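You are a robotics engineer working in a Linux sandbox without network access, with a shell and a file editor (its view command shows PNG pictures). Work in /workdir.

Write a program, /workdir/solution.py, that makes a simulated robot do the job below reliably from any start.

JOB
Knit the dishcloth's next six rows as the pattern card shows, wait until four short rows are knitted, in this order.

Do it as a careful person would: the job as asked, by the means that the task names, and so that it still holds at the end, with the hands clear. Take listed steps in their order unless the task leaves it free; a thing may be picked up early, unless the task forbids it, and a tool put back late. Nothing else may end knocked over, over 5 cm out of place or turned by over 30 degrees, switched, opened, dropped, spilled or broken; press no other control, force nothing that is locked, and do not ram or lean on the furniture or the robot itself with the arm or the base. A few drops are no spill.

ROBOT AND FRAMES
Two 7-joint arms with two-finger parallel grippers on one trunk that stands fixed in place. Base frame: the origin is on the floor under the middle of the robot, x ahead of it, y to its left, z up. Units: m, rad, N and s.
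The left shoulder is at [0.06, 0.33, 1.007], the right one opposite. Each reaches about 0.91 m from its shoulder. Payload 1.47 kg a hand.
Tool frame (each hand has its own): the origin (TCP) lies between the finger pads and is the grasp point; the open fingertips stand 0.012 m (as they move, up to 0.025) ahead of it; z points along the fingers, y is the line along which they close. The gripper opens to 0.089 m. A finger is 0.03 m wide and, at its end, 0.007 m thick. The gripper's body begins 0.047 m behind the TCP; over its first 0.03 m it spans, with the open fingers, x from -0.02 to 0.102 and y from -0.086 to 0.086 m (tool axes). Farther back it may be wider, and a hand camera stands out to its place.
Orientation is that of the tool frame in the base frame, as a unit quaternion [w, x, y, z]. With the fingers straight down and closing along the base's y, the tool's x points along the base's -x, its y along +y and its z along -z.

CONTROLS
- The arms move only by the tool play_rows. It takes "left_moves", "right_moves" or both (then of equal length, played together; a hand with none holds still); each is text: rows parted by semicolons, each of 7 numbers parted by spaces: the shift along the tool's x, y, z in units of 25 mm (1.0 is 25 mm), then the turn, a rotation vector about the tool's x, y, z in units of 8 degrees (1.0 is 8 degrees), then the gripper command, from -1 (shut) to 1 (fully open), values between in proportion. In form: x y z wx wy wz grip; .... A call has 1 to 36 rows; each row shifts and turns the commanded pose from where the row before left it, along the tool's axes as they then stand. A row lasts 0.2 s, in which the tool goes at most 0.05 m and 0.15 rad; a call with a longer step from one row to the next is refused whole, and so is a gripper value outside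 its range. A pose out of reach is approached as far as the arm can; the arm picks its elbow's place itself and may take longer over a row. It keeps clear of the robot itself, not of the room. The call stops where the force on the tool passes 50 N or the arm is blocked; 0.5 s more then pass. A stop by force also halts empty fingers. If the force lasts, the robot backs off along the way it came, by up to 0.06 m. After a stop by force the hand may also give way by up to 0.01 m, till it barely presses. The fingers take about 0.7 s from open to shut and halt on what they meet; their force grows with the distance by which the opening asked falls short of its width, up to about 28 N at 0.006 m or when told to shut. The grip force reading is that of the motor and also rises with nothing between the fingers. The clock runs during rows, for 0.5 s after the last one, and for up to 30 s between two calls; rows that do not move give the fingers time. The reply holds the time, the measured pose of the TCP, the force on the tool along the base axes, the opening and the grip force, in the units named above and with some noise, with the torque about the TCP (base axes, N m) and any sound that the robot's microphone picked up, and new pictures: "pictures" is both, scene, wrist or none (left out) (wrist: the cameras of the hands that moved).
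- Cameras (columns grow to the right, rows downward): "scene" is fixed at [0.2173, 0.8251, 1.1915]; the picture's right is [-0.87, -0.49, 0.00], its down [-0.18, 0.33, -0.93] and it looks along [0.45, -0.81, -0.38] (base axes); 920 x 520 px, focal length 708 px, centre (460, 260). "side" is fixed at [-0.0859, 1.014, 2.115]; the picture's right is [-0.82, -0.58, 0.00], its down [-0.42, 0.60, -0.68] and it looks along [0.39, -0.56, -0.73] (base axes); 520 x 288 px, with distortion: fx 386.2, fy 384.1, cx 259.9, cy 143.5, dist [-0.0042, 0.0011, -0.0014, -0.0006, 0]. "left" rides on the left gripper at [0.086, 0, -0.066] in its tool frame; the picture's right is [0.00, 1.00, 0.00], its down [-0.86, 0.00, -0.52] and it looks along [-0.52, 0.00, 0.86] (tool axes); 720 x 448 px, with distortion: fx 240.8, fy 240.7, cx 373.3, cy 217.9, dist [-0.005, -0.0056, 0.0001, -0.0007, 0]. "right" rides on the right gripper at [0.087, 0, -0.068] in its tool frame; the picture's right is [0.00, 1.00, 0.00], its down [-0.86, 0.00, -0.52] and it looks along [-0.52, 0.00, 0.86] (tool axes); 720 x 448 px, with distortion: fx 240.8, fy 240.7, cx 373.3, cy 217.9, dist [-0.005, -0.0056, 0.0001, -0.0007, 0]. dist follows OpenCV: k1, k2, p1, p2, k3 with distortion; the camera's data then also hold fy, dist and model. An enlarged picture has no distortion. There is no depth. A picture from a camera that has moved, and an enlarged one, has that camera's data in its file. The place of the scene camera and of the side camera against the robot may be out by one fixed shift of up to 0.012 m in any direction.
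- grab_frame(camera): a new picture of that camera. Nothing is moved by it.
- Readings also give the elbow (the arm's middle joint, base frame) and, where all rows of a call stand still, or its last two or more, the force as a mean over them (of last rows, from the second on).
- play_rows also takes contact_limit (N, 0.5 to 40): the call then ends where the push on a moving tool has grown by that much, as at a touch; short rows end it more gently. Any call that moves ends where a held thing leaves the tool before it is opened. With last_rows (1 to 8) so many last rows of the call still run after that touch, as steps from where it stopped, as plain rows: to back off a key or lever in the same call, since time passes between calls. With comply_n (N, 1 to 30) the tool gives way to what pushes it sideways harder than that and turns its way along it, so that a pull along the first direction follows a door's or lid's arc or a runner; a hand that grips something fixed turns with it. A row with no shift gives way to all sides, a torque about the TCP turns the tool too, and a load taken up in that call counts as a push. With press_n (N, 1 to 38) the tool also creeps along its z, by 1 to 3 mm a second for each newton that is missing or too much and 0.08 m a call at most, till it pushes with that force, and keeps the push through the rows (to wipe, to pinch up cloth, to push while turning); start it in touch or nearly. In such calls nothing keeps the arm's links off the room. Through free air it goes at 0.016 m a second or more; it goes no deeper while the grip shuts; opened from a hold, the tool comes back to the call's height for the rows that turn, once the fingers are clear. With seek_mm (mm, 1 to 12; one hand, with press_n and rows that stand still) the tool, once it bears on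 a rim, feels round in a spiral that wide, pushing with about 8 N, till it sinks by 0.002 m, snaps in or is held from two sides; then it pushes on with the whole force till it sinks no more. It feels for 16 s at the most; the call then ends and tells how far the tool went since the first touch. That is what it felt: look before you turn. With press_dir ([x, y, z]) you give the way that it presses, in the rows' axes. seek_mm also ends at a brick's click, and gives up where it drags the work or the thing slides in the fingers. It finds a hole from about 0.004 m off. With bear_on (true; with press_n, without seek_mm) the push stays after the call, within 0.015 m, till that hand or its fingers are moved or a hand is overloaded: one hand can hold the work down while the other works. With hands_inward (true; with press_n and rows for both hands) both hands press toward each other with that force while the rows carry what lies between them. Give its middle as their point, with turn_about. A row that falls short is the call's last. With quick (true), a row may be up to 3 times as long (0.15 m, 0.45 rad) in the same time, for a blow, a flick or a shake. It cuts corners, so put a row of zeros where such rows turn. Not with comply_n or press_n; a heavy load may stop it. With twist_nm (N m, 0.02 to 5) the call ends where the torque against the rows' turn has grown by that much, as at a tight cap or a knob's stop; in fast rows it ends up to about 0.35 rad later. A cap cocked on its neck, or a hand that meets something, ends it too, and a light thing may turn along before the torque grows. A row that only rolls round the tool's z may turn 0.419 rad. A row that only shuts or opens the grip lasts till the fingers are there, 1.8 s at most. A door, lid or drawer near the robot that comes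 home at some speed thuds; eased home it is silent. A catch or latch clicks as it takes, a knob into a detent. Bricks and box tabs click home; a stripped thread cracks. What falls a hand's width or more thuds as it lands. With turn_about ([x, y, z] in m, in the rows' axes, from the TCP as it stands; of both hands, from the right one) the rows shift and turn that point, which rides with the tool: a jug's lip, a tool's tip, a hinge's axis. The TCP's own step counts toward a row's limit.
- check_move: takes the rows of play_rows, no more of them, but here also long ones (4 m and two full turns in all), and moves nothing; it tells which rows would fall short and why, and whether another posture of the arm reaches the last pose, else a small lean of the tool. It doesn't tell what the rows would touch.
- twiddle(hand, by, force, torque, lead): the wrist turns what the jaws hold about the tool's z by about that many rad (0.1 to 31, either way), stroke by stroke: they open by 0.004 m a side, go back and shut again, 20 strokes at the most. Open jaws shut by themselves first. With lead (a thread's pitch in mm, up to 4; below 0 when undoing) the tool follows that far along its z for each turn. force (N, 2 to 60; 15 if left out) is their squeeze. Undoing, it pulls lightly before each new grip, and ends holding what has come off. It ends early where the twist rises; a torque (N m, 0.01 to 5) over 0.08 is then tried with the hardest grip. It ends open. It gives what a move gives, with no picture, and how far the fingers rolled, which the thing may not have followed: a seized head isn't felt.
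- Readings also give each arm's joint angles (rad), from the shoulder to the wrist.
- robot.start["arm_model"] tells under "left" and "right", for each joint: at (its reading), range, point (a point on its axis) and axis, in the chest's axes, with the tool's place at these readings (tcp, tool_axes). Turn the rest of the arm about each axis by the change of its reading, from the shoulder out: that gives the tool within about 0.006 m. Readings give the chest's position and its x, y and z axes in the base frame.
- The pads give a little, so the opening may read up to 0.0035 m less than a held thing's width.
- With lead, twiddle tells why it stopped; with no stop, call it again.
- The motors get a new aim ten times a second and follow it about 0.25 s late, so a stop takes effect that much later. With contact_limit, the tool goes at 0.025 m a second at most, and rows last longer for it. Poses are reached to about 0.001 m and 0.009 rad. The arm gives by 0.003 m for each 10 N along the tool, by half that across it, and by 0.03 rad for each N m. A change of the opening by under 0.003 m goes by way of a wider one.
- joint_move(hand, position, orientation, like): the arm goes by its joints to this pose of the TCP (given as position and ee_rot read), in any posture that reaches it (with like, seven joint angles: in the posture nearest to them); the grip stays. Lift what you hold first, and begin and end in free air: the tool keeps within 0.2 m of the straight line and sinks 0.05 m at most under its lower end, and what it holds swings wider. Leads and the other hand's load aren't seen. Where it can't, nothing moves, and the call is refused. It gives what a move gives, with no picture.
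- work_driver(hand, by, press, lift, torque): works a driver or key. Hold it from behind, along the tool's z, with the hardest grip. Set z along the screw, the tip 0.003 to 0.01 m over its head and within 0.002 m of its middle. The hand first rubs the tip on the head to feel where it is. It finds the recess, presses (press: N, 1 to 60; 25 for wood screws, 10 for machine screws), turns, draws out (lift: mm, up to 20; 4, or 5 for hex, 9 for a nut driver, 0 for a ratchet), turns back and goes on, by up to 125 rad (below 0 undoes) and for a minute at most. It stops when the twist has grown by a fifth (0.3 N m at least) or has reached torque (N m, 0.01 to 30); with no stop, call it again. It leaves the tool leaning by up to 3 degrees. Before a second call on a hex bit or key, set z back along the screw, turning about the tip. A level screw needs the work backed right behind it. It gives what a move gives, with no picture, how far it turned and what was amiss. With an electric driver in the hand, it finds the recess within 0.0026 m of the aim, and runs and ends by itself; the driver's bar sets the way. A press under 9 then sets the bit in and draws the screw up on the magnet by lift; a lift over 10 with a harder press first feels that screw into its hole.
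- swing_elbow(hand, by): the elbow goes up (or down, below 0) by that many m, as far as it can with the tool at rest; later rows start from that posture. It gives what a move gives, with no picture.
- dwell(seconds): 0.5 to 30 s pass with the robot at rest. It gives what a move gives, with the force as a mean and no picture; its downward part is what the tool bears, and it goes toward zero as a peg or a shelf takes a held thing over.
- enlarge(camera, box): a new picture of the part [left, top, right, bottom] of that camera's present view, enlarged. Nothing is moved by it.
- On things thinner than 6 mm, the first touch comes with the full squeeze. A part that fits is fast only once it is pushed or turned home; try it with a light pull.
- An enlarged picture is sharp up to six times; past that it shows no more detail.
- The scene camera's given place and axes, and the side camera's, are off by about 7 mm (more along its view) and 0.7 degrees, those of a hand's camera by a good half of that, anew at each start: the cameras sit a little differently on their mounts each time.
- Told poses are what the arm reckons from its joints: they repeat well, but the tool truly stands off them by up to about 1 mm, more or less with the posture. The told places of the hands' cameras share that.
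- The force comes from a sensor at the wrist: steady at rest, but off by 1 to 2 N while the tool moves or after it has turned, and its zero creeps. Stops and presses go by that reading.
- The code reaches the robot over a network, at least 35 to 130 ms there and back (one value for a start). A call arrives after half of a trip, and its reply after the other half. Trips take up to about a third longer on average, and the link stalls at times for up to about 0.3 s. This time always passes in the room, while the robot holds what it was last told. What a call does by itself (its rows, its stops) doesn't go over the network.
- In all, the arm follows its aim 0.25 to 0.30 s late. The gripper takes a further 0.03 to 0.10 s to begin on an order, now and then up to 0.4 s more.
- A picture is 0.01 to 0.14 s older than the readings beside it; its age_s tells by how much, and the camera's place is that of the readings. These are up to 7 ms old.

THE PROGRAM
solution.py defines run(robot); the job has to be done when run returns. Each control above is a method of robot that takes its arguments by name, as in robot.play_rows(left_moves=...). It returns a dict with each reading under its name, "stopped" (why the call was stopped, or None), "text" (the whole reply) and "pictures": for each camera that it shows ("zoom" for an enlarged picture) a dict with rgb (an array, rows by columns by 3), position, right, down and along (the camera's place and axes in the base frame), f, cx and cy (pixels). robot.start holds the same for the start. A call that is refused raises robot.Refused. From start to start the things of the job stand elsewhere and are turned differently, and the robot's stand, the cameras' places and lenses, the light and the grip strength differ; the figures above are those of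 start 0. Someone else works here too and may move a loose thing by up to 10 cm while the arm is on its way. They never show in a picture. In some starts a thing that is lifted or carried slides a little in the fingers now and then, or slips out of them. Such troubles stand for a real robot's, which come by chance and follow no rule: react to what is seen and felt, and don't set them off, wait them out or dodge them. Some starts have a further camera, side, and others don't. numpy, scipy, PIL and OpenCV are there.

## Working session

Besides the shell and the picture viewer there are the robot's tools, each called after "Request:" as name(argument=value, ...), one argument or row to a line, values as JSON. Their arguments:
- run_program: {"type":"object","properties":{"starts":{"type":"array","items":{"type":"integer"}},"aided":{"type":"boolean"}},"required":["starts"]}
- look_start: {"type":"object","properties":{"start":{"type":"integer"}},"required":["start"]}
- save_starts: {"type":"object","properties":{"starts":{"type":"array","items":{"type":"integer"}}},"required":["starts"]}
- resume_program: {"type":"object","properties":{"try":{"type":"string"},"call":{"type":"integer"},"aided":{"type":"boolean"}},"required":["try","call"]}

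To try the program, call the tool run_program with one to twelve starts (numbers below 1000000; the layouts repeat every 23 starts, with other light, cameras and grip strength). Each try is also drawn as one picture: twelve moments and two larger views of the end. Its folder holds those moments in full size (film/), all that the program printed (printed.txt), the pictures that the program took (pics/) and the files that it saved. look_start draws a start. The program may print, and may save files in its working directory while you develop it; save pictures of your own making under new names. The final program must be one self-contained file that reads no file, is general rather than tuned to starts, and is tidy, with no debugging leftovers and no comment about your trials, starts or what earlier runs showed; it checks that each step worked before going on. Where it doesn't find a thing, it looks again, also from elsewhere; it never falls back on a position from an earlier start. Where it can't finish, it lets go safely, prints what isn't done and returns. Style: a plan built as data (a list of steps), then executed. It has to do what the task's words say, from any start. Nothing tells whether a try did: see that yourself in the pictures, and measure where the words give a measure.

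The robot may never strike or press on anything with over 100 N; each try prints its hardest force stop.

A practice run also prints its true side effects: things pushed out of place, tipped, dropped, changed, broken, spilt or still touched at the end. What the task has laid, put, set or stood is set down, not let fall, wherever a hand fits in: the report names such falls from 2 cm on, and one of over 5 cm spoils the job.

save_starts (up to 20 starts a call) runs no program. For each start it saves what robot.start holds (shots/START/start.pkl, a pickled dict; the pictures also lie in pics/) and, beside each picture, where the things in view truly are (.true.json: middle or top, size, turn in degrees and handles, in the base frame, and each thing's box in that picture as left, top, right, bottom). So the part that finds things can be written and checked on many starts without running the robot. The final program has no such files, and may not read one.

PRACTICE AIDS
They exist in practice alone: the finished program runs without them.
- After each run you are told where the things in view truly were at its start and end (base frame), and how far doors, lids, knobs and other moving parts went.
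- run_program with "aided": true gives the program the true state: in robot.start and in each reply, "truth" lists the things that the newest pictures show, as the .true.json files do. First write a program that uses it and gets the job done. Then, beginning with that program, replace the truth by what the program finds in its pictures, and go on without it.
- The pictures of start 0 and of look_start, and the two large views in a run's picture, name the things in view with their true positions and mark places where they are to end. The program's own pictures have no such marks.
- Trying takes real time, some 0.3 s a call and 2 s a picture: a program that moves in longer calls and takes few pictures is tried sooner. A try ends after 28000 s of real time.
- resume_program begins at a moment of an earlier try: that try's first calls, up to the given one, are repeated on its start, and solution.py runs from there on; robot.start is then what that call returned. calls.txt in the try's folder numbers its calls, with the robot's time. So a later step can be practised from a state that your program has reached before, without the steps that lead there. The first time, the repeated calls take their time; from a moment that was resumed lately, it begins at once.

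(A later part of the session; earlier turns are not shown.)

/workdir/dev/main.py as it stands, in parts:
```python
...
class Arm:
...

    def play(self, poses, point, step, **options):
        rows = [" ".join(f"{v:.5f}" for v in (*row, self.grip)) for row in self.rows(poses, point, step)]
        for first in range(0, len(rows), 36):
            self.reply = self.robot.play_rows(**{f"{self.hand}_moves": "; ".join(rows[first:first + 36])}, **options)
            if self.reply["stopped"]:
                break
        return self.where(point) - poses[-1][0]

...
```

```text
Rows 30 to 35 are knitted.

start 147: the program ran to its end; ended at 303 s after 154 calls; force stops 0; side effects: none; picture: runs/030_start147/film.png
truly, at the start (base frame, m): knitting machine middle [0.625, -0.05, 0.736], turned -90.0 degrees; stitch dial middle [0.601, 0.226, 0.834], turned to 120.0 degrees (shut 0.0, open 240.0); carriage handle middle [0.637, 0.226, 0.861], turned to 0.0 degrees (shut 0.0, open 80.0); carriage middle [0.594, 0.226, 0.813], slid to -0.276 (shut -0.44, open 0.44); right hold lever middle [0.637, 0.147, 0.805], slid to 0.0 (shut 0.0, open 0.013); fourteenth left needle middle [0.586, 0.038, 0.795], slid to 0.0695 (shut 0.0, open 0.07); thirteenth left needle middle [0.586, 0.031, 0.795], slid to 0.0695 (shut 0.0, open 0.07); twelfth left needle middle [0.586, 0.025, 0.795], slid to 0.0695 (shut 0.0, open 0.07); right slip lever middle [0.663, 0.127, 0.816], slid to 0.0 (shut 0.0, open 0.013); eleventh left needle middle [0.586, 0.018, 0.795], slid to 0.0695 (shut 0.0, open 0.07); tenth left needle middle [0.586, 0.012, 0.795], slid to 0.0695 (shut 0.0, open 0.07); ninth left needle middle [0.586, 0.005, 0.795], slid to 0.0695 (shut 0.0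, open 0.07); eighth left needle middle [0.586, -0.001, 0.795], slid to 0.0695 (shut 0.0, open 0.07); seventh left needle middle [0.586, -0.008, 0.795], slid to 0.0695 (shut 0.0, open 0.07); twenty-eighth left needle middle [0.656, 0.129, 0.795], slid to 0.0 (shut 0.0, open 0.07); twenty-seventh left needle middle [0.656, 0.122, 0.795], slid to 0.0 (shut 0.0, open 0.07)
truly, at the end (base frame, m): knitting machine middle [0.625, -0.05, 0.736], turned -90.0 degrees; stitch dial middle [0.601, 0.226, 0.834], turned to 120.0 degrees (shut 0.0, open 240.0); carriage middle [0.594, 0.226, 0.813], slid to -0.2764 (shut -0.44, open 0.44); carriage handle middle [0.637, 0.226, 0.861], turned to 0.0 degrees (shut 0.0, open 80.0); left hold lever middle [0.637, 0.305, 0.805], slid to 0.0 (shut 0.0, open 0.013); left slip lever middle [0.663, 0.325, 0.816], slid to 0.0 (shut 0.0, open 0.013); fifty-fourth right needle middle [0.655, -0.398, 0.795], slid to 0.0 (shut 0.0, open 0.07); fifty-fifth right needle middle [0.655, -0.404, 0.795], slid to 0.0 (shut 0.0, open 0.07); fifty-third right needle middle [0.655, -0.391, 0.795], slid to 0.0 (shut 0.0, open 0.07); fifty-sixth right needle middle [0.655, -0.411, 0.795], slid to 0.0 (shut 0.0, open 0.07); fifty-second right needle middle [0.655, -0.385, 0.795], slid to 0.0 (shut 0.0, open 0.07); fifty-seventh right needle middle [0.655, -0.417, 0.795], slid to 0.0 (shut 0.0, open 0.07); fifty-first right needle middle [0.655, -0.378, 0.795], slid to 0.0 (shut 0.0, open 0.07); fifty-eighth right needle middle [0.655, -0.424, 0.795], slid to 0.0 (shut 0.0, open 0.07); fiftieth right needle middle [0.655, -0.372, 0.795], slid to 0.0 (shut 0.0, open 0.07); fifty-ninth right needle middle [0.655, -0.43, 0.795], slid to 0.0 (shut 0.0,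 open 0.07)
truly, parts that move: stitch dial turns from 0 (shut) to 240 (open) degrees: 120 at the start, 120 to 120 on the way, 120 at the end; carriage handle turns from 0 (shut) to 80 (open) degrees: 0 at the start, 0 to 0 on the way, 0 at the end; carriage slides from -440 (shut) to 440 (open) mm: -276 at the start, -277 to 229.9 on the way, -276.4 at the end; right hold lever slides from 0 (shut) to 13 (open) mm: 0 at the start, 0 to 13 on the way, -0 at the end; fourteenth left needle slides from 0 (shut) to 70 (open) mm: 69.5 at the start, 22.3 to 69.5 on the way, 22.4 at the end; thirteenth left needle slides from 0 (shut) to 70 (open) mm: 69.5 at the start, 22.3 to 69.5 on the way, 22.4 at the end; twelfth left needle slides from 0 (shut) to 70 (open) mm: 69.5 at the start, 22.3 to 69.5 on the way, 22.3 at the end; right slip lever slides from 0 (shut) to 13 (open) mm: 0 at the start, 0 to 0 on the way, 0 at the end
Rows 30 to 35 are knitted.

start 148: the program ran to its end; ended at 304 s after 154 calls; force stops 0; side effects: none; picture: runs/030_start148/film.png
truly, at the start (base frame, m): knitting machine middle [0.675, 0.05, 0.736], turned -90.0 degrees; fourteenth left needle middle [0.636, 0.138, 0.795], slid to 0.0695 (shut 0.0, open 0.07); thirteenth left needle middle [0.636, 0.131, 0.795], slid to 0.0695 (shut 0.0, open 0.07); twelfth left needle middle [0.636, 0.125, 0.795], slid to 0.0695 (shut 0.0, open 0.07); eleventh left needle middle [0.636, 0.118, 0.795], slid to 0.0695 (shut 0.0, open 0.07); tenth left needle middle [0.636, 0.112, 0.795], slid to 0.0695 (shut 0.0, open 0.07); ninth left needle middle [0.636, 0.105, 0.795], slid to 0.0695 (shut 0.0, open 0.07); thirty-second right needle middle [0.706, -0.155, 0.795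], slid to 0.0 (shut 0.0, open 0.07); thirty-first right needle middle [0.706, -0.148, 0.795], slid to 0.0 (shut 0.0, open 0.07); thirty-third right needle middle [0.706, -0.161, 0.795], slid to 0.0 (shut 0.0, open 0.07); thirtieth right needle middle [0.706, -0.142, 0.795], slid to 0.0 (shut 0.0, open 0.07); thirty-fourth right needle middle [0.706, -0.168, 0.795], slid to 0.0 (shut 0.0, open 0.07); twenty-ninth right needle middle [0.706, -0.135, 0.795], slid to 0.0 (shut 0.0, open 0.07); thirty-fifth right needle middle [0.706, -0.174, 0.795], slid to 0.0 (shut 0.0, open 0.07); twenty-eighth right needle middle [0.706, -0.129, 0.795], slid to 0.0 (shut 0.0, open 0.07); eighth left needle middle [0.636, 0.099, 0.795], slid to 0.0695 (shut 0.0, open 0.07)
truly, at the end (base frame, m): knitting machine middle [0.675, 0.05, 0.736], turned -90.0 degrees; stitch dial middle [0.651, 0.326, 0.834], turned to 120.0 degrees (shut 0.0, open 240.0); carriage middle [0.644, 0.326, 0.813], slid to -0.2758 (shut -0.44, open 0.44); carriage handle middle [0.687, 0.326, 0.861], turned to 0.0 degrees (shut 0.0, open 80.0); left hold lever middle [0.687, 0.404, 0.805], slid to 0.0 (shut 0.0, open 0.013); fifty-fourth right needle middle [0.706, -0.298, 0.795], slid to 0.0 (shut 0.0, open 0.07); fifty-fifth right needle middle [0.706, -0.304, 0.795], slid to 0.0 (shut 0.0, open 0.07); fifty-third right needle middle [0.706, -0.291, 0.795], slid to 0.0 (shut 0.0, open 0.07); fifty-sixth right needle middle [0.706, -0.311, 0.795], slid to 0.0 (shut 0.0, open 0.07); fifty-second right needle middle [0.706, -0.285, 0.795], slid to 0.0 (shut 0.0, open 0.07); fifty-seventh right needle middle [0.706, -0.317, 0.795], slid to 0.0 (shut 0.0, open 0.07); fifty-first right needle middle [0.706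, -0.278, 0.795], slid to 0.0 (shut 0.0, open 0.07); fifty-eighth right needle middle [0.706, -0.324, 0.795], slid to 0.0 (shut 0.0, open 0.07); fiftieth right needle middle [0.706, -0.272, 0.795], slid to 0.0 (shut 0.0, open 0.07); fifty-ninth right needle middle [0.706, -0.33, 0.795], slid to 0.0 (shut 0.0, open 0.07); forty-ninth right needle middle [0.706, -0.265, 0.795], slid to 0.0 (shut 0.0, open 0.07)
truly, parts that move: fourteenth left needle slides from 0 (shut) to 70 (open) mm: 69.5 at the start, 22.3 to 69.5 on the way, 22.3 at the end; thirteenth left needle slides from 0 (shut) to 70 (open) mm: 69.5 at the start, 22.3 to 69.5 on the way, 22.3 at the end; twelfth left needle slides from 0 (shut) to 70 (open) mm: 69.5 at the start, 22.3 to 69.5 on the way, 22.3 at the end; eleventh left needle slides from 0 (shut) to 70 (open) mm: 69.5 at the start, 22.3 to 69.5 on the way, 22.4 at the end; tenth left needle slides from 0 (shut) to 70 (open) mm: 69.5 at the start, 22.3 to 69.5 on the way, 22.3 at the end; ninth left needle slides from 0 (shut) to 70 (open) mm: 69.5 at the start, 22.3 to 69.5 on the way, 22.4 at the end; thirty-second right needle slides from 0 (shut) to 70 (open) mm: 0 at the start, 0 to 0 on the way, 0 at the end; thirty-first right needle slides from 0 (shut) to 70 (open) mm: 0 at the start, 0 to 0 on the way, 0 at the end
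Rows 30 to 35 are knitted.

start 139: the program ran to its end; ended at 303 s after 153 calls; force stops 0; side effects: none; picture: runs/030_start139/film.png
truly, at the start (base frame, m): knitting machine middle [0.575, 0.0, 0.736], turned -90.0 degrees; carriage handle middle [0.587, 0.276, 0.861], turned to 0.0 degrees (shut 0.0, open 80.0); stitch dial middle [0.551, 0.276, 0.834], turned to 120.0 degrees (shut 0.0, open 240.0); carriage middle [0.544, 0.276, 0.813], slid to -0.276 (shut -0.44, open 0.44); fourteenth left needle middle [0.536, 0.088, 0.795], slid to 0.0695 (shut 0.0, open 0.07); twenty-fourth right needle middle [0.606, -0.153, 0.795], slid to 0.0 (shut 0.0, open 0.07); twenty-fifth right needle middle [0.606, -0.159, 0.795], slid to 0.0 (shut 0.0, open 0.07); twenty-third right needle middle [0.606, -0.146, 0.795], slid to 0.0 (shut 0.0, open 0.07); twenty-sixth right needle middle [0.606, -0.166, 0.795], slid to 0.0 (shut 0.0, open 0.07); twenty-second right needle middle [0.606, -0.14, 0.795], slid to 0.0 (shut 0.0, open 0.07); twenty-seventh right needle middle [0.606, -0.172, 0.795], slid to 0.0 (shut 0.0, open 0.07); twenty-first right needle middle [0.606, -0.133, 0.795], slid to 0.0 (shut 0.0, open 0.07); thirteenth left needle middle [0.536, 0.081, 0.795], slid to 0.0695 (shut 0.0, open 0.07); twenty-eighth right needle middle [0.606, -0.179, 0.795], slid to 0.0 (shut 0.0, open 0.07); twentieth right needle middle [0.606, -0.127, 0.795], slid to 0.0 (shut 0.0, open 0.07); right hold lever middle [0.587, 0.197, 0.805], slid to 0.0 (shut 0.0, open 0.013)
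truly, at the end (base frame, m): knitting machine middle [0.575, 0.0, 0.736], turned -90.0 degrees; stitch dial middle [0.551, 0.278, 0.834], turned to 120.0 degrees (shut 0.0, open 240.0); carriage middle [0.544, 0.278, 0.813], slid to -0.2784 (shut -0.44, open 0.44); carriage handle middle [0.587, 0.278, 0.861], turned to 0.0 degrees (shut 0.0, open 80.0); left hold lever middle [0.587, 0.357, 0.805], slid to 0.0 (shut 0.0, open 0.013); left slip lever middle [0.613, 0.377, 0.816], slid to 0.0 (shut 0.0, open 0.013); fifty-fourth right needle middle [0.605, -0.348, 0.795], slid to 0.0 (shut 0.0, open 0.07); fifty-fifth right needle middle [0.605, -0.354, 0.795], slid to 0.0 (shut 0.0, open 0.07); fifty-third right needle middle [0.605, -0.341, 0.795], slid to 0.0 (shut 0.0, open 0.07); fifty-sixth right needle middle [0.605, -0.361, 0.795], slid to 0.0 (shut 0.0, open 0.07); fifty-second right needle middle [0.605, -0.335, 0.795], slid to 0.0 (shut 0.0, open 0.07); fifty-seventh right needle middle [0.605, -0.367, 0.795], slid to 0.0 (shut 0.0, open 0.07); fifty-first right needle middle [0.605, -0.328, 0.795], slid to 0.0 (shut 0.0, open 0.07); fifty-eighth right needle middle [0.605, -0.374, 0.795], slid to 0.0 (shut 0.0, open 0.07); fiftieth right needle middle [0.605, -0.322, 0.795], slid to 0.0 (shut 0.0, open 0.07); fifty-ninth right needle middle [0.605, -0.38, 0.795], slid to 0.0 (shut 0.0, open 0.07)
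truly, parts that move: carriage handle turns from 0 (shut) to 80 (open) degrees: 0 at the start, 0 to 0 on the way, 0 at the end; stitch dial turns from 0 (shut) to 240 (open) degrees: 120 at the start, 120 to 120 on the way, 120 at the end; carriage slides from -440 (shut) to 440 (open) mm: -276 at the start, -278.4 to 229.8 on the way, -278.4 at the end; fourteenth left needle slides from 0 (shut) to 70 (open) mm: 69.5 at the start, 22.3 to 69.5 on the way, 22.3 at the end; twenty-fourth right needle slides from 0 (shut) to 70 (open) mm: 0 at the start, 0 to 0 on the way, 0 at the end; twenty-fifth right needle slides from 0 (shut) to 70 (open) mm: 0 at the start, 0 to 0 on the way, 0 at the end; twenty-third right needle slides from 0 (shut) to 70 (open) mm: 0 at the start, 0 to 0 on the way, 0 at the end; twenty-sixth right needle slides from 0 (shut) to 70 (open) mm: 0 at the start, 0 to 0 on the way, 0 at the end
Rows 30 to 35 are knitted.
```

```bash
cd /workdir; grep "CLIP\|thud" runs/030_*/log.txt | cut -c1-190; echo; for r in runs/030_*; do echo $r $(grep read_counter $r/log.txt | awk '{print $4}') $(grep -c read_needles $r/log.txt) $(grep -c read_carriage $r/log.txt) $(grep read_needles $r/log.txt | tail -1 | awk '{print $4}'); done; grep "CLIP" runs/030_start145/log.txt; grep -B3 thud runs/030_start145/log.txt | cut -c1-150
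```

```text
runs/030_start100/log.txt:CLIP [-65.3   3.2 695. ] -146.0 77 16.2
runs/030_start138/log.txt:CLIP [-64.7   4.4 695. ] -146.0 77 16.2
runs/030_start139/log.txt:CLIP [-65.1   3.  695. ] -148.0 77 16.3
runs/030_start140/log.txt:CLIP [-64.3   3.2 695. ] -146.0 77 16.2
runs/030_start141/log.txt:CLIP [-65.8   3.7 695. ] -147.0 77 16.2
runs/030_start142/log.txt:CLIP [-65.8   4.  695. ] -147.0 77 16.2
runs/030_start143/log.txt:CLIP [-66.6   4.2 695. ] -147.0 77 16.2
runs/030_start144/log.txt:CLIP [-64.2   4.5 695. ] -147.0 77 16.3
runs/030_start145/log.txt:   l t=33.0 feel [ 2.5 94.2 -5.5] miss [1.3 0.8 1.8] F [3.3 0.3 1.3] q [ 0.3  0.4 -0.   2.1 -0.7  0.2 -2.2] ez 1.25  ['heard: thud']
runs/030_start147/log.txt:CLIP [-65.1   4.3 695. ] -147.0 77 16.3
runs/030_start148/log.txt:CLIP [-66.    3.9 695. ] -147.0 77 16.4
runs/030_start93/log.txt:CLIP [-64.7   4.4 695. ] -147.0 77 16.2

runs/030_start100 30 31 32 33 34 35 10 9 eeeeeeoooowwwwwwwwwwweeeee
runs/030_start138 30 31 32 33 34 35 10 9 eeeeeeoooowwwwwwwwwwweeeee
runs/030_start139 30 31 32 33 34 35 10 9 eeeeeeoooowwwwwwwwwwweeeee
runs/030_start140 30 31 32 33 34 35 10 9 eeeeeeoooowwwwwwwwwwweeeee
runs/030_start141 30 31 32 33 34 35 10 9 eeeeeeoooowwwwwwwwwwweeeee
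runs/030_start142 30 31 32 33 34 35 10 9 eeeeeeoooowwwwwwwwwwweeeee
runs/030_start143 30 31 32 33 34 35 10 9 eeeeeeoooowwwwwwwwwwweeeee
runs/030_start144 30 31 32 33 34 35 10 9 eeeeeeoooowwwwwwwwwwweeeee
runs/030_start145 30 31 32 33 34 35 10 9 eeeeeeoooowwwwwwwwwwweeeee
runs/030_start147 30 31 32 33 34 35 10 9 eeeeeeoooowwwwwwwwwwweeeee
runs/030_start148 30 31 32 33 34 35 10 9 eeeeeeoooowwwwwwwwwwweeeee
runs/030_start93 30 31 32 33 34 35 10 9 eeeeeeoooowwwwwwwwwwweeeee
   l t=24.2 go   [30.  94.2 30. ] miss [ 0.3  0.  -0.5] F [1.9 0.3 0.8] q [ 0.2  0.4  0.1  2.  -0.6  0.3 -2.4] ez 1.26  
   l t=27.1 feel [55.3 94.2  8. ] miss [-0.5 -0.4  0.6] F [-0.4 -0.1 -0.1] q [ 0.2  0.5  0.1  1.9 -0.6  0.3 -2.4] ez 1.24  
   l t=29.7 feel [55.3 94.2 -5.5] miss [ 0.3  0.6 -0.5] F [0.2 0.1 0.3] q [ 0.2  0.5  0.   1.9 -0.6  0.3 -2.3] ez 1.23  
   l t=33.0 feel [ 2.5 94.2 -5.5] miss [1.3 0.8 1.8] F [3.3 0.3 1.3] q [ 0.3  0.4 -0.   2.1 -0.7  0.2 -2.2] ez 1.25  ['heard: thud']
```

```bash
cd /workdir && python - <<'EOF'
s=open('dev/main.py').read()
old='''**options)
            if self.reply["stopped"]:
                break
'''
new='''**options)
            if "thud" in self.reply["text"]:
                print("Something was heard to fall.")
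            if self.reply["stopped"]:
                break
'''
assert s.count(old)==1
open('dev/main.py','w').write(s.replace(old,new))
EOF
cp dev/main.py solution.py; python -m pyflakes solution.py 2>&1 | head; awk 'length>120' solution.py; diff dev/main_v1.py solution.py
```

```text
python3.13: No module named pyflakes
266c266
<     teal = np.clip(tealness(view) / 0.55, 0, 1)
---
>     teal = np.clip(tealness(view) / 0.35, 0, 1)
268,269c268,271
<     scores = np.max([view.sample(teal, ring + [0, 0, dz]).mean(1) for dz in np.linspace(-0.002, 0.002, 5)], 0)
<     return float(ys[scores > 0.95 * scores.max()].mean()) if scores.max() > 0.6 else None
---
>     arcs = np.array([view.sample(teal, ring + [0, 0, dz]) for dz in np.linspace(-0.004, 0.004, 9)])
>     quarters = arcs.reshape(len(arcs), len(ys), 4, -1).mean(-1)
>     scores = quarters.min(-1).max(0)
>     return float(np.median(ys[scores > 0.95 * scores.max()])) if scores.max() > 0.5 else None
311a314,315
>             if "thud" in self.reply["text"]:
>                 print("Something was heard to fall.")
327,329c331
<         """In free air, bring a twisted shoulder back to the posture that reaches all along the bed."""
<         if np.abs(self.reading("joint angles") - EASY_POSTURE)[[0, 2]].max() < 0.8:
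<             return
---
>         """In free air, bring the arm back to the posture that reaches all along the bed."""
485c487
<             arm.feel([front, y, low], stance, TOE, 5)
---
>             arm.feel([front, y, low], stance, TOE, 5, step=0.005)
534c536
<         """Push on the carriage's side wall with the shut fingers of the hand on that side."""
---
>         """Set shut fingers to the carriage's side wall, feel that it runs freely, and push it in one even stroke."""
544,545c546,550
<         if np.linalg.norm(arm.feel([WALL_X, start, WALL_Z], stance, corner, 4, step=0.005)) < 0.005:
<             arm.feel([WALL_X, goal + side * CARRIAGE_HALF, WALL_Z], stance, corner, 30, step=0.016)
---
>         beside = np.linalg.norm(arm.feel([WALL_X, start, WALL_Z], stance, corner, 4, step=0.005)) < 0.005
>         if beside:
>             arm.feel([WALL_X, start - side * 0.03, WALL_Z], stance, corner, 15, step=0.005)
>         if beside and not arm.reply["stopped"]:
>             arm.play([([WALL_X, goal + side * CARRIAGE_HALF, WALL_Z], stance)], corner, step=0.02)
```

Request:
run_program(
  starts=[12,13,14,15,16,17,18,19,20,21,22],
)

```text
start 12: the program ran to its end; ended at 302 s after 147 calls; force stops 0; side effects: comb clip on the floor; picture: runs/031_start12/film.png
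truly, at the start (base frame, m): knitting machine middle [0.625, -0.1, 0.736], turned -90.0 degrees; stitch dial middle [0.601, 0.176, 0.834], turned to 120.0 degrees (shut 0.0, open 240.0); carriage handle middle [0.637, 0.176, 0.861], turned to 0.0 degrees (shut 0.0, open 80.0); carriage middle [0.594, 0.176, 0.813], slid to -0.276 (shut -0.44, open 0.44); right hold lever middle [0.637, 0.097, 0.805], slid to 0.0 (shut 0.0, open 0.013); fourteenth left needle middle [0.586, -0.012, 0.795], slid to 0.0695 (shut 0.0, open 0.07); right slip lever middle [0.663, 0.077, 0.816], slid to 0.0 (shut 0.0, open 0.013); thirteenth left needle middle [0.586, -0.019, 0.795], slid to 0.0695 (shut 0.0, open 0.07); twelfth left needle middle [0.586, -0.025, 0.795], slid to 0.0695 (shut 0.0, open 0.07); left hold lever middle [0.637, 0.254, 0.805], slid to 0.0 (shut 0.0, open 0.013); eleventh left needle middle [0.586, -0.032, 0.795], slid to 0.0695 (shut 0.0, open 0.07); first left needle middle [0.586, -0.097, 0.795], slid to 0.0695 (shut 0.0, open 0.07); tenth left needle middle [0.586, -0.038, 0.795], slid to 0.0695 (shut 0.0, open 0.07); second left needle middle [0.586, -0.09, 0.795], slid to 0.0695 (shut 0.0, open 0.07); ninth left needle middle [0.586, -0.045, 0.795], slid to 0.0695 (shut 0.0, open 0.07); third left needle middle [0.586, -0.084, 0.795], slid to 0.0695 (shut 0.0, open 0.07)
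truly, at the end (base frame, m): knitting machine middle [0.625, -0.1, 0.736], turned -90.0 degrees; stitch dial middle [0.601, 0.177, 0.834], turned to 120.0 degrees (shut 0.0, open 240.0); carriage middle [0.594, 0.177, 0.813], slid to -0.2768 (shut -0.44, open 0.44); carriage handle middle [0.637, 0.177, 0.861], turned to 0.0 degrees (shut 0.0, open 80.0); left hold lever middle [0.637, 0.255, 0.805], slid to 0.0 (shut 0.0, open 0.013); left slip lever middle [0.663, 0.275, 0.816], slid to 0.0 (shut 0.0, open 0.013); fifty-fourth right needle middle [0.655, -0.448, 0.795], slid to 0.0 (shut 0.0, open 0.07); fifty-fifth right needle middle [0.655, -0.454, 0.795], slid to 0.0 (shut 0.0, open 0.07); fifty-third right needle middle [0.655, -0.441, 0.795], slid to 0.0 (shut 0.0, open 0.07); fifty-sixth right needle middle [0.655, -0.461, 0.795], slid to 0.0 (shut 0.0, open 0.07); fifty-second right needle middle [0.655, -0.435, 0.795], slid to 0.0 (shut 0.0, open 0.07); fifty-seventh right needle middle [0.655, -0.467, 0.795], slid to 0.0 (shut 0.0, open 0.07); fifty-first right needle middle [0.655, -0.428, 0.795], slid to 0.0 (shut 0.0, open 0.07); fifty-eighth right needle middle [0.655, -0.474, 0.795], slid to 0.0 (shut 0.0, open 0.07); fiftieth right needle middle [0.655, -0.422, 0.795], slid to 0.0 (shut 0.0, open 0.07); fifty-ninth right needle middle [0.655, -0.48, 0.795], slid to 0.0 (shut 0.0, open 0.07)
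truly, parts that move: stitch dial turns from 0 (shut) to 240 (open) degrees: 120 at the start, 120 to 120 on the way, 120 at the end; carriage handle turns from 0 (shut) to 80 (open) degrees: 0 at the start, 0 to 0 on the way, 0 at the end; carriage slides from -440 (shut) to 440 (open) mm: -276 at the start, -277.5 to 229.9 on the way, -276.8 at the end; right hold lever slides from 0 (shut) to 13 (open) mm: 0 at the start, 0 to 13 on the way, -0 at the end; fourteenth left needle slides from 0 (shut) to 70 (open) mm: 69.5 at the start, 22.3 to 69.5 on the way, 22.3 at the end; right slip lever slides from 0 (shut) to 13 (open) mm: 0 at the start, 0 to 0 on the way, 0 at the end; thirteenth left needle slides from 0 (shut) to 70 (open) mm: 69.5 at the start, 22.3 to 69.5 on the way, 22.4 at the end; twelfth left needle slides from 0 (shut) to 70 (open) mm: 69.5 at the start, 22.3 to 69.5 on the way, 22.4 at the end
Something was heard to fall.
Rows 30 to 35 are knitted.

start 13: the program ran to its end; ended at 297 s after 147 calls; force stops 0; side effects: none; picture: runs/031_start13/film.png
truly, at the start (base frame, m): knitting machine middle [0.675, -0.05, 0.736], turned -90.0 degrees; first left needle middle [0.636, -0.047, 0.795], slid to 0.0695 (shut 0.0, open 0.07); second left needle middle [0.636, -0.04, 0.795], slid to 0.0695 (shut 0.0, open 0.07); stitch dial middle [0.651, 0.226, 0.834], turned to 120.0 degrees (shut 0.0, open 240.0); third left needle middle [0.636, -0.034, 0.795], slid to 0.0695 (shut 0.0, open 0.07); fourth left needle middle [0.636, -0.027, 0.795], slid to 0.0695 (shut 0.0, open 0.07); fifth left needle middle [0.636, -0.021, 0.795], slid to 0.0695 (shut 0.0, open 0.07); carriage handle middle [0.687, 0.226, 0.861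], turned to 0.0 degrees (shut 0.0, open 80.0); sixth left needle middle [0.636, -0.014, 0.795], slid to 0.0695 (shut 0.0, open 0.07); carriage middle [0.644, 0.226, 0.813], slid to -0.276 (shut -0.44, open 0.44); seventh left needle middle [0.636, -0.008, 0.795], slid to 0.0695 (shut 0.0, open 0.07); fourteenth left needle middle [0.636, 0.038, 0.795], slid to 0.0695 (shut 0.0, open 0.07); thirteenth left needle middle [0.636, 0.031, 0.795], slid to 0.0695 (shut 0.0, open 0.07); eighth left needle middle [0.636, -0.001, 0.795], slid to 0.0695 (shut 0.0, open 0.07); twelfth left needle middle [0.636, 0.025, 0.795], slid to 0.0695 (shut 0.0, open 0.07); eleventh left needle middle [0.636, 0.018, 0.795], slid to 0.0695 (shut 0.0, open 0.07)
truly, at the end (base frame, m): knitting machine middle [0.675, -0.05, 0.736], turned -90.0 degrees; stitch dial middle [0.651, 0.226, 0.834], turned to 120.0 degrees (shut 0.0, open 240.0); carriage middle [0.644, 0.226, 0.813], slid to -0.2759 (shut -0.44, open 0.44); carriage handle middle [0.687, 0.226, 0.861], turned to 0.0 degrees (shut 0.0, open 80.0); left hold lever middle [0.687, 0.304, 0.805], slid to 0.0 (shut 0.0, open 0.013); left slip lever middle [0.713, 0.324, 0.816], slid to 0.0 (shut 0.0, open 0.013); sixty-first left needle middle [0.706, 0.343, 0.795], slid to 0.0 (shut 0.0, open 0.07); sixtieth left needle middle [0.706, 0.337, 0.795], slid to 0.0 (shut 0.0, open 0.07); fifty-fourth right needle middle [0.705, -0.398, 0.795], slid to 0.0 (shut 0.0, open 0.07); fifty-fifth right needle middle [0.705, -0.404, 0.795], slid to 0.0 (shut 0.0, open 0.07); sixty-second left needle middle [0.706, 0.35, 0.795], slid to 0.0 (shut 0.0, open 0.07); fifty-ninth left needle middle [0.706, 0.33, 0.795], slid to 0.0 (shut 0.0,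 open 0.07); fifty-third right needle middle [0.705, -0.391, 0.795], slid to 0.0 (shut 0.0, open 0.07); fifty-sixth right needle middle [0.705, -0.411, 0.795], slid to 0.0 (shut 0.0, open 0.07); fifty-second right needle middle [0.705, -0.385, 0.795], slid to 0.0 (shut 0.0, open 0.07); sixty-third left needle middle [0.706, 0.356, 0.795], slid to 0.0 (shut 0.0, open 0.07)
truly, parts that move: first left needle slides from 0 (shut) to 70 (open) mm: 69.5 at the start, 22.3 to 69.5 on the way, 69.5 at the end; second left needle slides from 0 (shut) to 70 (open) mm: 69.5 at the start, 22.3 to 69.5 on the way, 69.5 at the end; stitch dial turns from 0 (shut) to 240 (open) degrees: 120 at the start, 120 to 120 on the way, 120 at the end; third left needle slides from 0 (shut) to 70 (open) mm: 69.5 at the start, 22.3 to 69.5 on the way, 69.5 at the end; fourth left needle slides from 0 (shut) to 70 (open) mm: 69.5 at the start, 22.3 to 69.5 on the way, 69.5 at the end; fifth left needle slides from 0 (shut) to 70 (open) mm: 69.5 at the start, 22.3 to 69.5 on the way, 22.4 at the end; carriage handle turns from 0 (shut) to 80 (open) degrees: 0 at the start, 0 to 0 on the way, 0 at the end; sixth left needle slides from 0 (shut) to 70 (open) mm: 69.5 at the start, 22.3 to 69.5 on the way, 22.3 at the end
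Rows 30 to 35 are knitted.

start 14: the program ran to its end; ended at 289 s after 147 calls; force stops 0; side effects: none; picture: runs/031_start14/film.png
truly, at the start (base frame, m): knitting machine middle [0.675, 0.05, 0.736], turned -90.0 degrees; stitch dial middle [0.651, 0.326, 0.834], turned to 120.0 degrees (shut 0.0, open 240.0); carriage middle [0.644, 0.326, 0.813], slid to -0.276 (shut -0.44, open 0.44); carriage handle middle [0.687, 0.326, 0.861], turned to 0.0 degrees (shut 0.0, open 80.0); fourteenth left needle middle [0.636, 0.138, 0.795], slid to 0.0695 (shut 0.0, open 0.07); thirteenth left needle middle [0.636, 0.131, 0.795], slid to 0.0695 (shut 0.0, open 0.07); twelfth left needle middle [0.636, 0.125, 0.795], slid to 0.0695 (shut 0.0, open 0.07); right hold lever middle [0.687, 0.247, 0.805], slid to 0.0 (shut 0.0, open 0.013); eleventh left needle middle [0.636, 0.118, 0.795], slid to 0.0695 (shut 0.0, open 0.07); tenth left needle middle [0.636, 0.112, 0.795], slid to 0.0695 (shut 0.0, open 0.07); first left needle middle [0.636, 0.053, 0.795], slid to 0.0695 (shut 0.0, open 0.07); twenty-seventh right needle middle [0.706, -0.122, 0.795], slid to 0.0 (shut 0.0, open 0.07); twenty-sixth right needle middle [0.706, -0.116, 0.795], slid to 0.0 (shut 0.0, open 0.07); twenty-eighth right needle middle [0.706, -0.129, 0.795], slid to 0.0 (shut 0.0, open 0.07); twenty-fifth right needle middle [0.706, -0.109, 0.795], slid to 0.0 (shut 0.0, open 0.07); twenty-ninth right needle middle [0.706, -0.135, 0.795], slid to 0.0 (shut 0.0, open 0.07)
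truly, at the end (base frame, m): knitting machine middle [0.675, 0.05, 0.736], turned -90.0 degrees; stitch dial middle [0.651, 0.328, 0.834], turned to 120.0 degrees (shut 0.0, open 240.0); carriage middle [0.644, 0.328, 0.813], slid to -0.2782 (shut -0.44, open 0.44); carriage handle middle [0.687, 0.328, 0.861], turned to 0.0 degrees (shut 0.0, open 80.0); left hold lever middle [0.687, 0.407, 0.805], slid to 0.0 (shut 0.0, open 0.013); left slip lever middle [0.713, 0.427, 0.816], slid to 0.0 (shut 0.0, open 0.013); fifty-fourth right needle middle [0.705, -0.298, 0.795], slid to 0.0 (shut 0.0, open 0.07); fifty-fifth right needle middle [0.705, -0.304, 0.795], slid to 0.0 (shut 0.0, open 0.07); fifty-third right needle middle [0.705, -0.291, 0.795], slid to 0.0 (shut 0.0, open 0.07); fifty-sixth right needle middle [0.705, -0.311, 0.795], slid to 0.0 (shut 0.0, open 0.07); fifty-second right needle middle [0.706, -0.285, 0.795], slid to 0.0 (shut 0.0, open 0.07); fifty-seventh right needle middle [0.705, -0.317, 0.795], slid to 0.0 (shut 0.0, open 0.07); fifty-first right needle middle [0.706, -0.278, 0.795], slid to 0.0 (shut 0.0, open 0.07); fifty-eighth right needle middle [0.705, -0.324, 0.795], slid to 0.0 (shut 0.0, open 0.07); fiftieth right needle middle [0.706, -0.272, 0.795], slid to 0.0 (shut 0.0, open 0.07); fifty-ninth right needle middle [0.705, -0.33, 0.795], slid to 0.0 (shut 0.0, open 0.07)
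truly, parts that move: stitch dial turns from 0 (shut) to 240 (open) degrees: 120 at the start, 120 to 120 on the way, 120 at the end; carriage slides from -440 (shut) to 440 (open) mm: -276 at the start, -278.2 to 229.9 on the way, -278.2 at the end; carriage handle turns from 0 (shut) to 80 (open) degrees: 0 at the start, 0 to 0 on the way, 0 at the end; fourteenth left needle slides from 0 (shut) to 70 (open) mm: 69.5 at the start, 22.2 to 69.5 on the way, 22.3 at the end; thirteenth left needle slides from 0 (shut) to 70 (open) mm: 69.5 at the start, 22.3 to 69.5 on the way, 22.4 at the end; twelfth left needle slides from 0 (shut) to 70 (open) mm: 69.5 at the start, 22.3 to 69.5 on the way, 22.4 at the end; right hold lever slides from 0 (shut) to 13 (open) mm: 0 at the start, 0 to 13 on the way, -0 at the end; eleventh left needle slides from 0 (shut) to 70 (open) mm: 69.5 at the start, 22.2 to 69.5 on the way, 22.4 at the end
Rows 30 to 35 are knitted.

start 15: the program ran to its end; ended at 291 s after 146 calls; force stops 0; side effects: none; picture: runs/031_start15/film.png
truly, at the start (base frame, m): knitting machine middle [0.575, -0.05, 0.736], turned -90.0 degrees; thirty-seventh right needle middle [0.606, -0.287, 0.795], slid to 0.0 (shut 0.0, open 0.07); thirty-eighth right needle middle [0.605, -0.294, 0.795], slid to 0.0 (shut 0.0, open 0.07); thirty-sixth right needle middle [0.606, -0.281, 0.795], slid to 0.0 (shut 0.0, open 0.07); thirty-ninth right needle middle [0.605, -0.3, 0.795], slid to 0.0 (shut 0.0, open 0.07); thirty-fifth right needle middle [0.606, -0.274, 0.795], slid to 0.0 (shut 0.0, open 0.07); fortieth right needle middle [0.605, -0.307, 0.795], slid to 0.0 (shut 0.0, open 0.07); thirty-fourth right needle middle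 [0.606, -0.268, 0.795], slid to 0.0 (shut 0.0, open 0.07); forty-first right needle middle [0.605, -0.313, 0.795], slid to 0.0 (shut 0.0, open 0.07); thirty-third right needle middle [0.606, -0.261, 0.795], slid to 0.0 (shut 0.0, open 0.07); forty-second right needle middle [0.605, -0.32, 0.795], slid to 0.0 (shut 0.0, open 0.07); thirty-second right needle middle [0.606, -0.255, 0.795], slid to 0.0 (shut 0.0, open 0.07); forty-third right needle middle [0.605, -0.326, 0.795], slid to 0.0 (shut 0.0, open 0.07); thirty-first right needle middle [0.606, -0.248, 0.795], slid to 0.0 (shut 0.0, open 0.07); forty-fourth right needle middle [0.605, -0.333, 0.795], slid to 0.0 (shut 0.0, open 0.07); thirtieth right needle middle [0.606, -0.242, 0.795], slid to 0.0 (shut 0.0, open 0.07)
truly, at the end (base frame, m): knitting machine middle [0.575, -0.05, 0.736], turned -90.0 degrees; stitch dial middle [0.551, 0.229, 0.834], turned to 120.0 degrees (shut 0.0, open 240.0); carriage middle [0.544, 0.229, 0.813], slid to -0.279 (shut -0.44, open 0.44); carriage handle middle [0.587, 0.229, 0.861], turned to 0.0 degrees (shut 0.0, open 80.0); left hold lever middle [0.587, 0.307, 0.805], slid to 0.0 (shut 0.0, open 0.013); left slip lever middle [0.613, 0.327, 0.816], slid to 0.0 (shut 0.0, open 0.013); sixty-first left needle middle [0.606, 0.343, 0.795], slid to 0.0 (shut 0.0, open 0.07); sixtieth left needle middle [0.606, 0.337, 0.795], slid to 0.0 (shut 0.0, open 0.07); sixty-second left needle middle [0.606, 0.35, 0.795], slid to 0.0 (shut 0.0, open 0.07); fifty-ninth left needle middle [0.606, 0.33, 0.795], slid to 0.0 (shut 0.0, open 0.07); sixty-third left needle middle [0.606, 0.356, 0.795], slid to 0.0 (shut 0.0, open 0.07); fifty-fourth right needle middle [0.605, -0.398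, 0.795], slid to 0.0 (shut 0.0, open 0.07); fifty-fifth right needle middle [0.605, -0.404, 0.795], slid to 0.0 (shut 0.0, open 0.07); fifty-third right needle middle [0.605, -0.391, 0.795], slid to 0.0 (shut 0.0, open 0.07); fifty-sixth right needle middle [0.605, -0.411, 0.795], slid to 0.0 (shut 0.0, open 0.07); sixty-fourth left needle middle [0.606, 0.363, 0.795], slid to 0.0 (shut 0.0, open 0.07)
truly, parts that move: thirty-seventh right needle slides from 0 (shut) to 70 (open) mm: 0 at the start, 0 to 0 on the way, 0 at the end; thirty-eighth right needle slides from 0 (shut) to 70 (open) mm: 0 at the start, 0 to 0 on the way, 0 at the end; thirty-sixth right needle slides from 0 (shut) to 70 (open) mm: 0 at the start, 0 to 0 on the way, 0 at the end; thirty-ninth right needle slides from 0 (shut) to 70 (open) mm: 0 at the start, 0 to 0 on the way, 0 at the end; thirty-fifth right needle slides from 0 (shut) to 70 (open) mm: 0 at the start, 0 to 0 on the way, 0 at the end; fortieth right needle slides from 0 (shut) to 70 (open) mm: 0 at the start, 0 to 0 on the way, 0 at the end; thirty-fourth right needle slides from 0 (shut) to 70 (open) mm: 0 at the start, 0 to 0 on the way, 0 at the end; forty-first right needle slides from 0 (shut) to 70 (open) mm: 0 at the start, 0 to 0 on the way, 0 at the end
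Rows 30 to 35 are knitted.

start 16: the program ran to its end; ended at 294 s after 146 calls; force stops 0; side effects: none; picture: runs/031_start16/film.png
truly, at the start (base frame, m): knitting machine middle [0.575, 0.05, 0.736], turned -90.0 degrees; carriage handle middle [0.587, 0.326, 0.861], turned to 0.0 degrees (shut 0.0, open 80.0); stitch dial middle [0.551, 0.326, 0.834], turned to 120.0 degrees (shut 0.0, open 240.0); carriage middle [0.544, 0.326, 0.813], slid to -0.276 (shut -0.44, open 0.44); right hold lever middle [0.587, 0.247, 0.805], slid to 0.0 (shut 0.0, open 0.013); left hold lever middle [0.587, 0.404, 0.805], slid to 0.0 (shut 0.0, open 0.013); right slip lever middle [0.613, 0.227, 0.816], slid to 0.0 (shut 0.0, open 0.013); left slip lever middle [0.613, 0.424, 0.816], slid to 0.0 (shut 0.0, open 0.013); thirty-first right needle middle [0.606, -0.148, 0.795], slid to 0.0 (shut 0.0, open 0.07); thirty-second right needle middle [0.606, -0.155, 0.795], slid to 0.0 (shut 0.0, open 0.07); thirtieth right needle middle [0.606, -0.142, 0.795], slid to 0.0 (shut 0.0, open 0.07); thirty-third right needle middle [0.606, -0.161, 0.795], slid to 0.0 (shut 0.0, open 0.07); twenty-ninth right needle middle [0.606, -0.135, 0.795], slid to 0.0 (shut 0.0, open 0.07); thirty-fourth right needle middle [0.606, -0.168, 0.795], slid to 0.0 (shut 0.0, open 0.07); twenty-eighth right needle middle [0.606, -0.129, 0.795], slid to 0.0 (shut 0.0, open 0.07); thirty-fifth right needle middle [0.606, -0.174, 0.795], slid to 0.0 (shut 0.0, open 0.07)
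truly, at the end (base frame, m): knitting machine middle [0.575, 0.05, 0.736], turned -90.0 degrees; stitch dial middle [0.551, 0.326, 0.834], turned to 120.0 degrees (shut 0.0, open 240.0); carriage middle [0.544, 0.326, 0.813], slid to -0.2765 (shut -0.44, open 0.44); carriage handle middle [0.587, 0.326, 0.861], turned to 0.0 degrees (shut 0.0, open 80.0); left hold lever middle [0.587, 0.405, 0.805], slid to 0.0 (shut 0.0, open 0.013); fifty-fourth right needle middle [0.605, -0.298, 0.795], slid to 0.0 (shut 0.0, open 0.07); fifty-fifth right needle middle [0.605, -0.304, 0.795], slid to 0.0 (shut 0.0, open 0.07); fifty-third right needle middle [0.605, -0.291, 0.795], slid to 0.0 (shut 0.0, open 0.07); fifty-sixth right needle middle [0.605, -0.311, 0.795], slid to 0.0 (shut 0.0, open 0.07); fifty-second right needle middle [0.606, -0.285, 0.795], slid to 0.0 (shut 0.0, open 0.07); fifty-seventh right needle middle [0.605, -0.317, 0.795], slid to 0.0 (shut 0.0, open 0.07); fifty-first right needle middle [0.606, -0.278, 0.795], slid to 0.0 (shut 0.0, open 0.07); fifty-eighth right needle middle [0.605, -0.324, 0.795], slid to 0.0 (shut 0.0, open 0.07); fiftieth right needle middle [0.606, -0.272, 0.795], slid to 0.0 (shut 0.0, open 0.07); fifty-ninth right needle middle [0.605, -0.33, 0.795], slid to 0.0 (shut 0.0, open 0.07); forty-ninth right needle middle [0.606, -0.265, 0.795], slid to 0.0 (shut 0.0, open 0.07)
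truly, parts that move: carriage handle turns from 0 (shut) to 80 (open) degrees: 0 at the start, 0 to 0 on the way, 0 at the end; stitch dial turns from 0 (shut) to 240 (open) degrees: 120 at the start, 120 to 120 on the way, 120 at the end; carriage slides from -440 (shut) to 440 (open) mm: -276 at the start, -277.7 to 231.1 on the way, -276.5 at the end; right hold lever slides from 0 (shut) to 13 (open) mm: 0 at the start, 0 to 13 on the way, -0 at the end; left hold lever slides from 0 (shut) to 13 (open) mm: 0 at the start, 0 to 0 on the way, 0 at the end; right slip lever slides from 0 (shut) to 13 (open) mm: 0 at the start, 0 to 0 on the way, 0 at the end; left slip lever slides from 0 (shut) to 13 (open) mm: 0 at the start, 0 to 0 on the way, 0 at the end; thirty-first right needle slides from 0 (shut) to 70 (open) mm: 0 at the start, 0 to 0 on the way, 0 at the end
Rows 30 to 35 are knitted.

start 17: the program ran to its end; ended at 295 s after 147 calls; force stops 0; side effects: none; picture: runs/031_start17/film.png
truly, at the start (base frame, m): knitting machine middle [0.625, 0.0, 0.736], turned -90.0 degrees; stitch dial middle [0.601, 0.276, 0.834], turned to 120.0 degrees (shut 0.0, open 240.0); carriage handle middle [0.637, 0.276, 0.861], turned to 0.0 degrees (shut 0.0, open 80.0); carriage middle [0.594, 0.276, 0.813], slid to -0.276 (shut -0.44, open 0.44); fourteenth left needle middle [0.586, 0.088, 0.795], slid to 0.0695 (shut 0.0, open 0.07); thirteenth left needle middle [0.586, 0.081, 0.795], slid to 0.0695 (shut 0.0, open 0.07); twelfth left needle middle [0.586, 0.075, 0.795], slid to 0.0695 (shut 0.0, open 0.07); eleventh left needle middle [0.586, 0.068, 0.795], slid to 0.0695 (shut 0.0, open 0.07); tenth left needle middle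 [0.586, 0.062, 0.795], slid to 0.0695 (shut 0.0, open 0.07); right hold lever middle [0.637, 0.197, 0.805], slid to 0.0 (shut 0.0, open 0.013); ninth left needle middle [0.586, 0.055, 0.795], slid to 0.0695 (shut 0.0, open 0.07); eighth left needle middle [0.586, 0.049, 0.795], slid to 0.0695 (shut 0.0, open 0.07); twenty-eighth right needle middle [0.656, -0.179, 0.795], slid to 0.0 (shut 0.0, open 0.07); twenty-ninth right needle middle [0.656, -0.185, 0.795], slid to 0.0 (shut 0.0, open 0.07); twenty-seventh right needle middle [0.656, -0.172, 0.795], slid to 0.0 (shut 0.0, open 0.07); seventh left needle middle [0.586, 0.042, 0.795], slid to 0.0695 (shut 0.0, open 0.07)
truly, at the end (base frame, m): knitting machine middle [0.625, 0.0, 0.736], turned -90.0 degrees; stitch dial middle [0.601, 0.275, 0.834], turned to 120.0 degrees (shut 0.0, open 240.0); carriage middle [0.594, 0.275, 0.813], slid to -0.275 (shut -0.44, open 0.44); carriage handle middle [0.637, 0.275, 0.861], turned to 0.0 degrees (shut 0.0, open 80.0); left hold lever middle [0.637, 0.353, 0.805], slid to 0.0 (shut 0.0, open 0.013); left slip lever middle [0.663, 0.373, 0.816], slid to 0.0 (shut 0.0, open 0.013); fifty-fifth right needle middle [0.655, -0.354, 0.795], slid to 0.0 (shut 0.0, open 0.07); fifty-fourth right needle middle [0.655, -0.348, 0.795], slid to 0.0 (shut 0.0, open 0.07); fifty-sixth right needle middle [0.655, -0.361, 0.795], slid to 0.0 (shut 0.0, open 0.07); fifty-third right needle middle [0.655, -0.341, 0.795], slid to 0.0 (shut 0.0, open 0.07); fifty-seventh right needle middle [0.655, -0.367, 0.795], slid to 0.0 (shut 0.0, open 0.07); fifty-second right needle middle [0.655, -0.335, 0.795], slid to 0.0 (shut 0.0, open 0.07); fifty-eighth right needle middle [0.655,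 -0.374, 0.795], slid to 0.0 (shut 0.0, open 0.07); fifty-first right needle middle [0.655, -0.328, 0.795], slid to 0.0 (shut 0.0, open 0.07); fifty-ninth right needle middle [0.655, -0.38, 0.795], slid to 0.0 (shut 0.0, open 0.07); fiftieth right needle middle [0.655, -0.322, 0.795], slid to 0.0 (shut 0.0, open 0.07)
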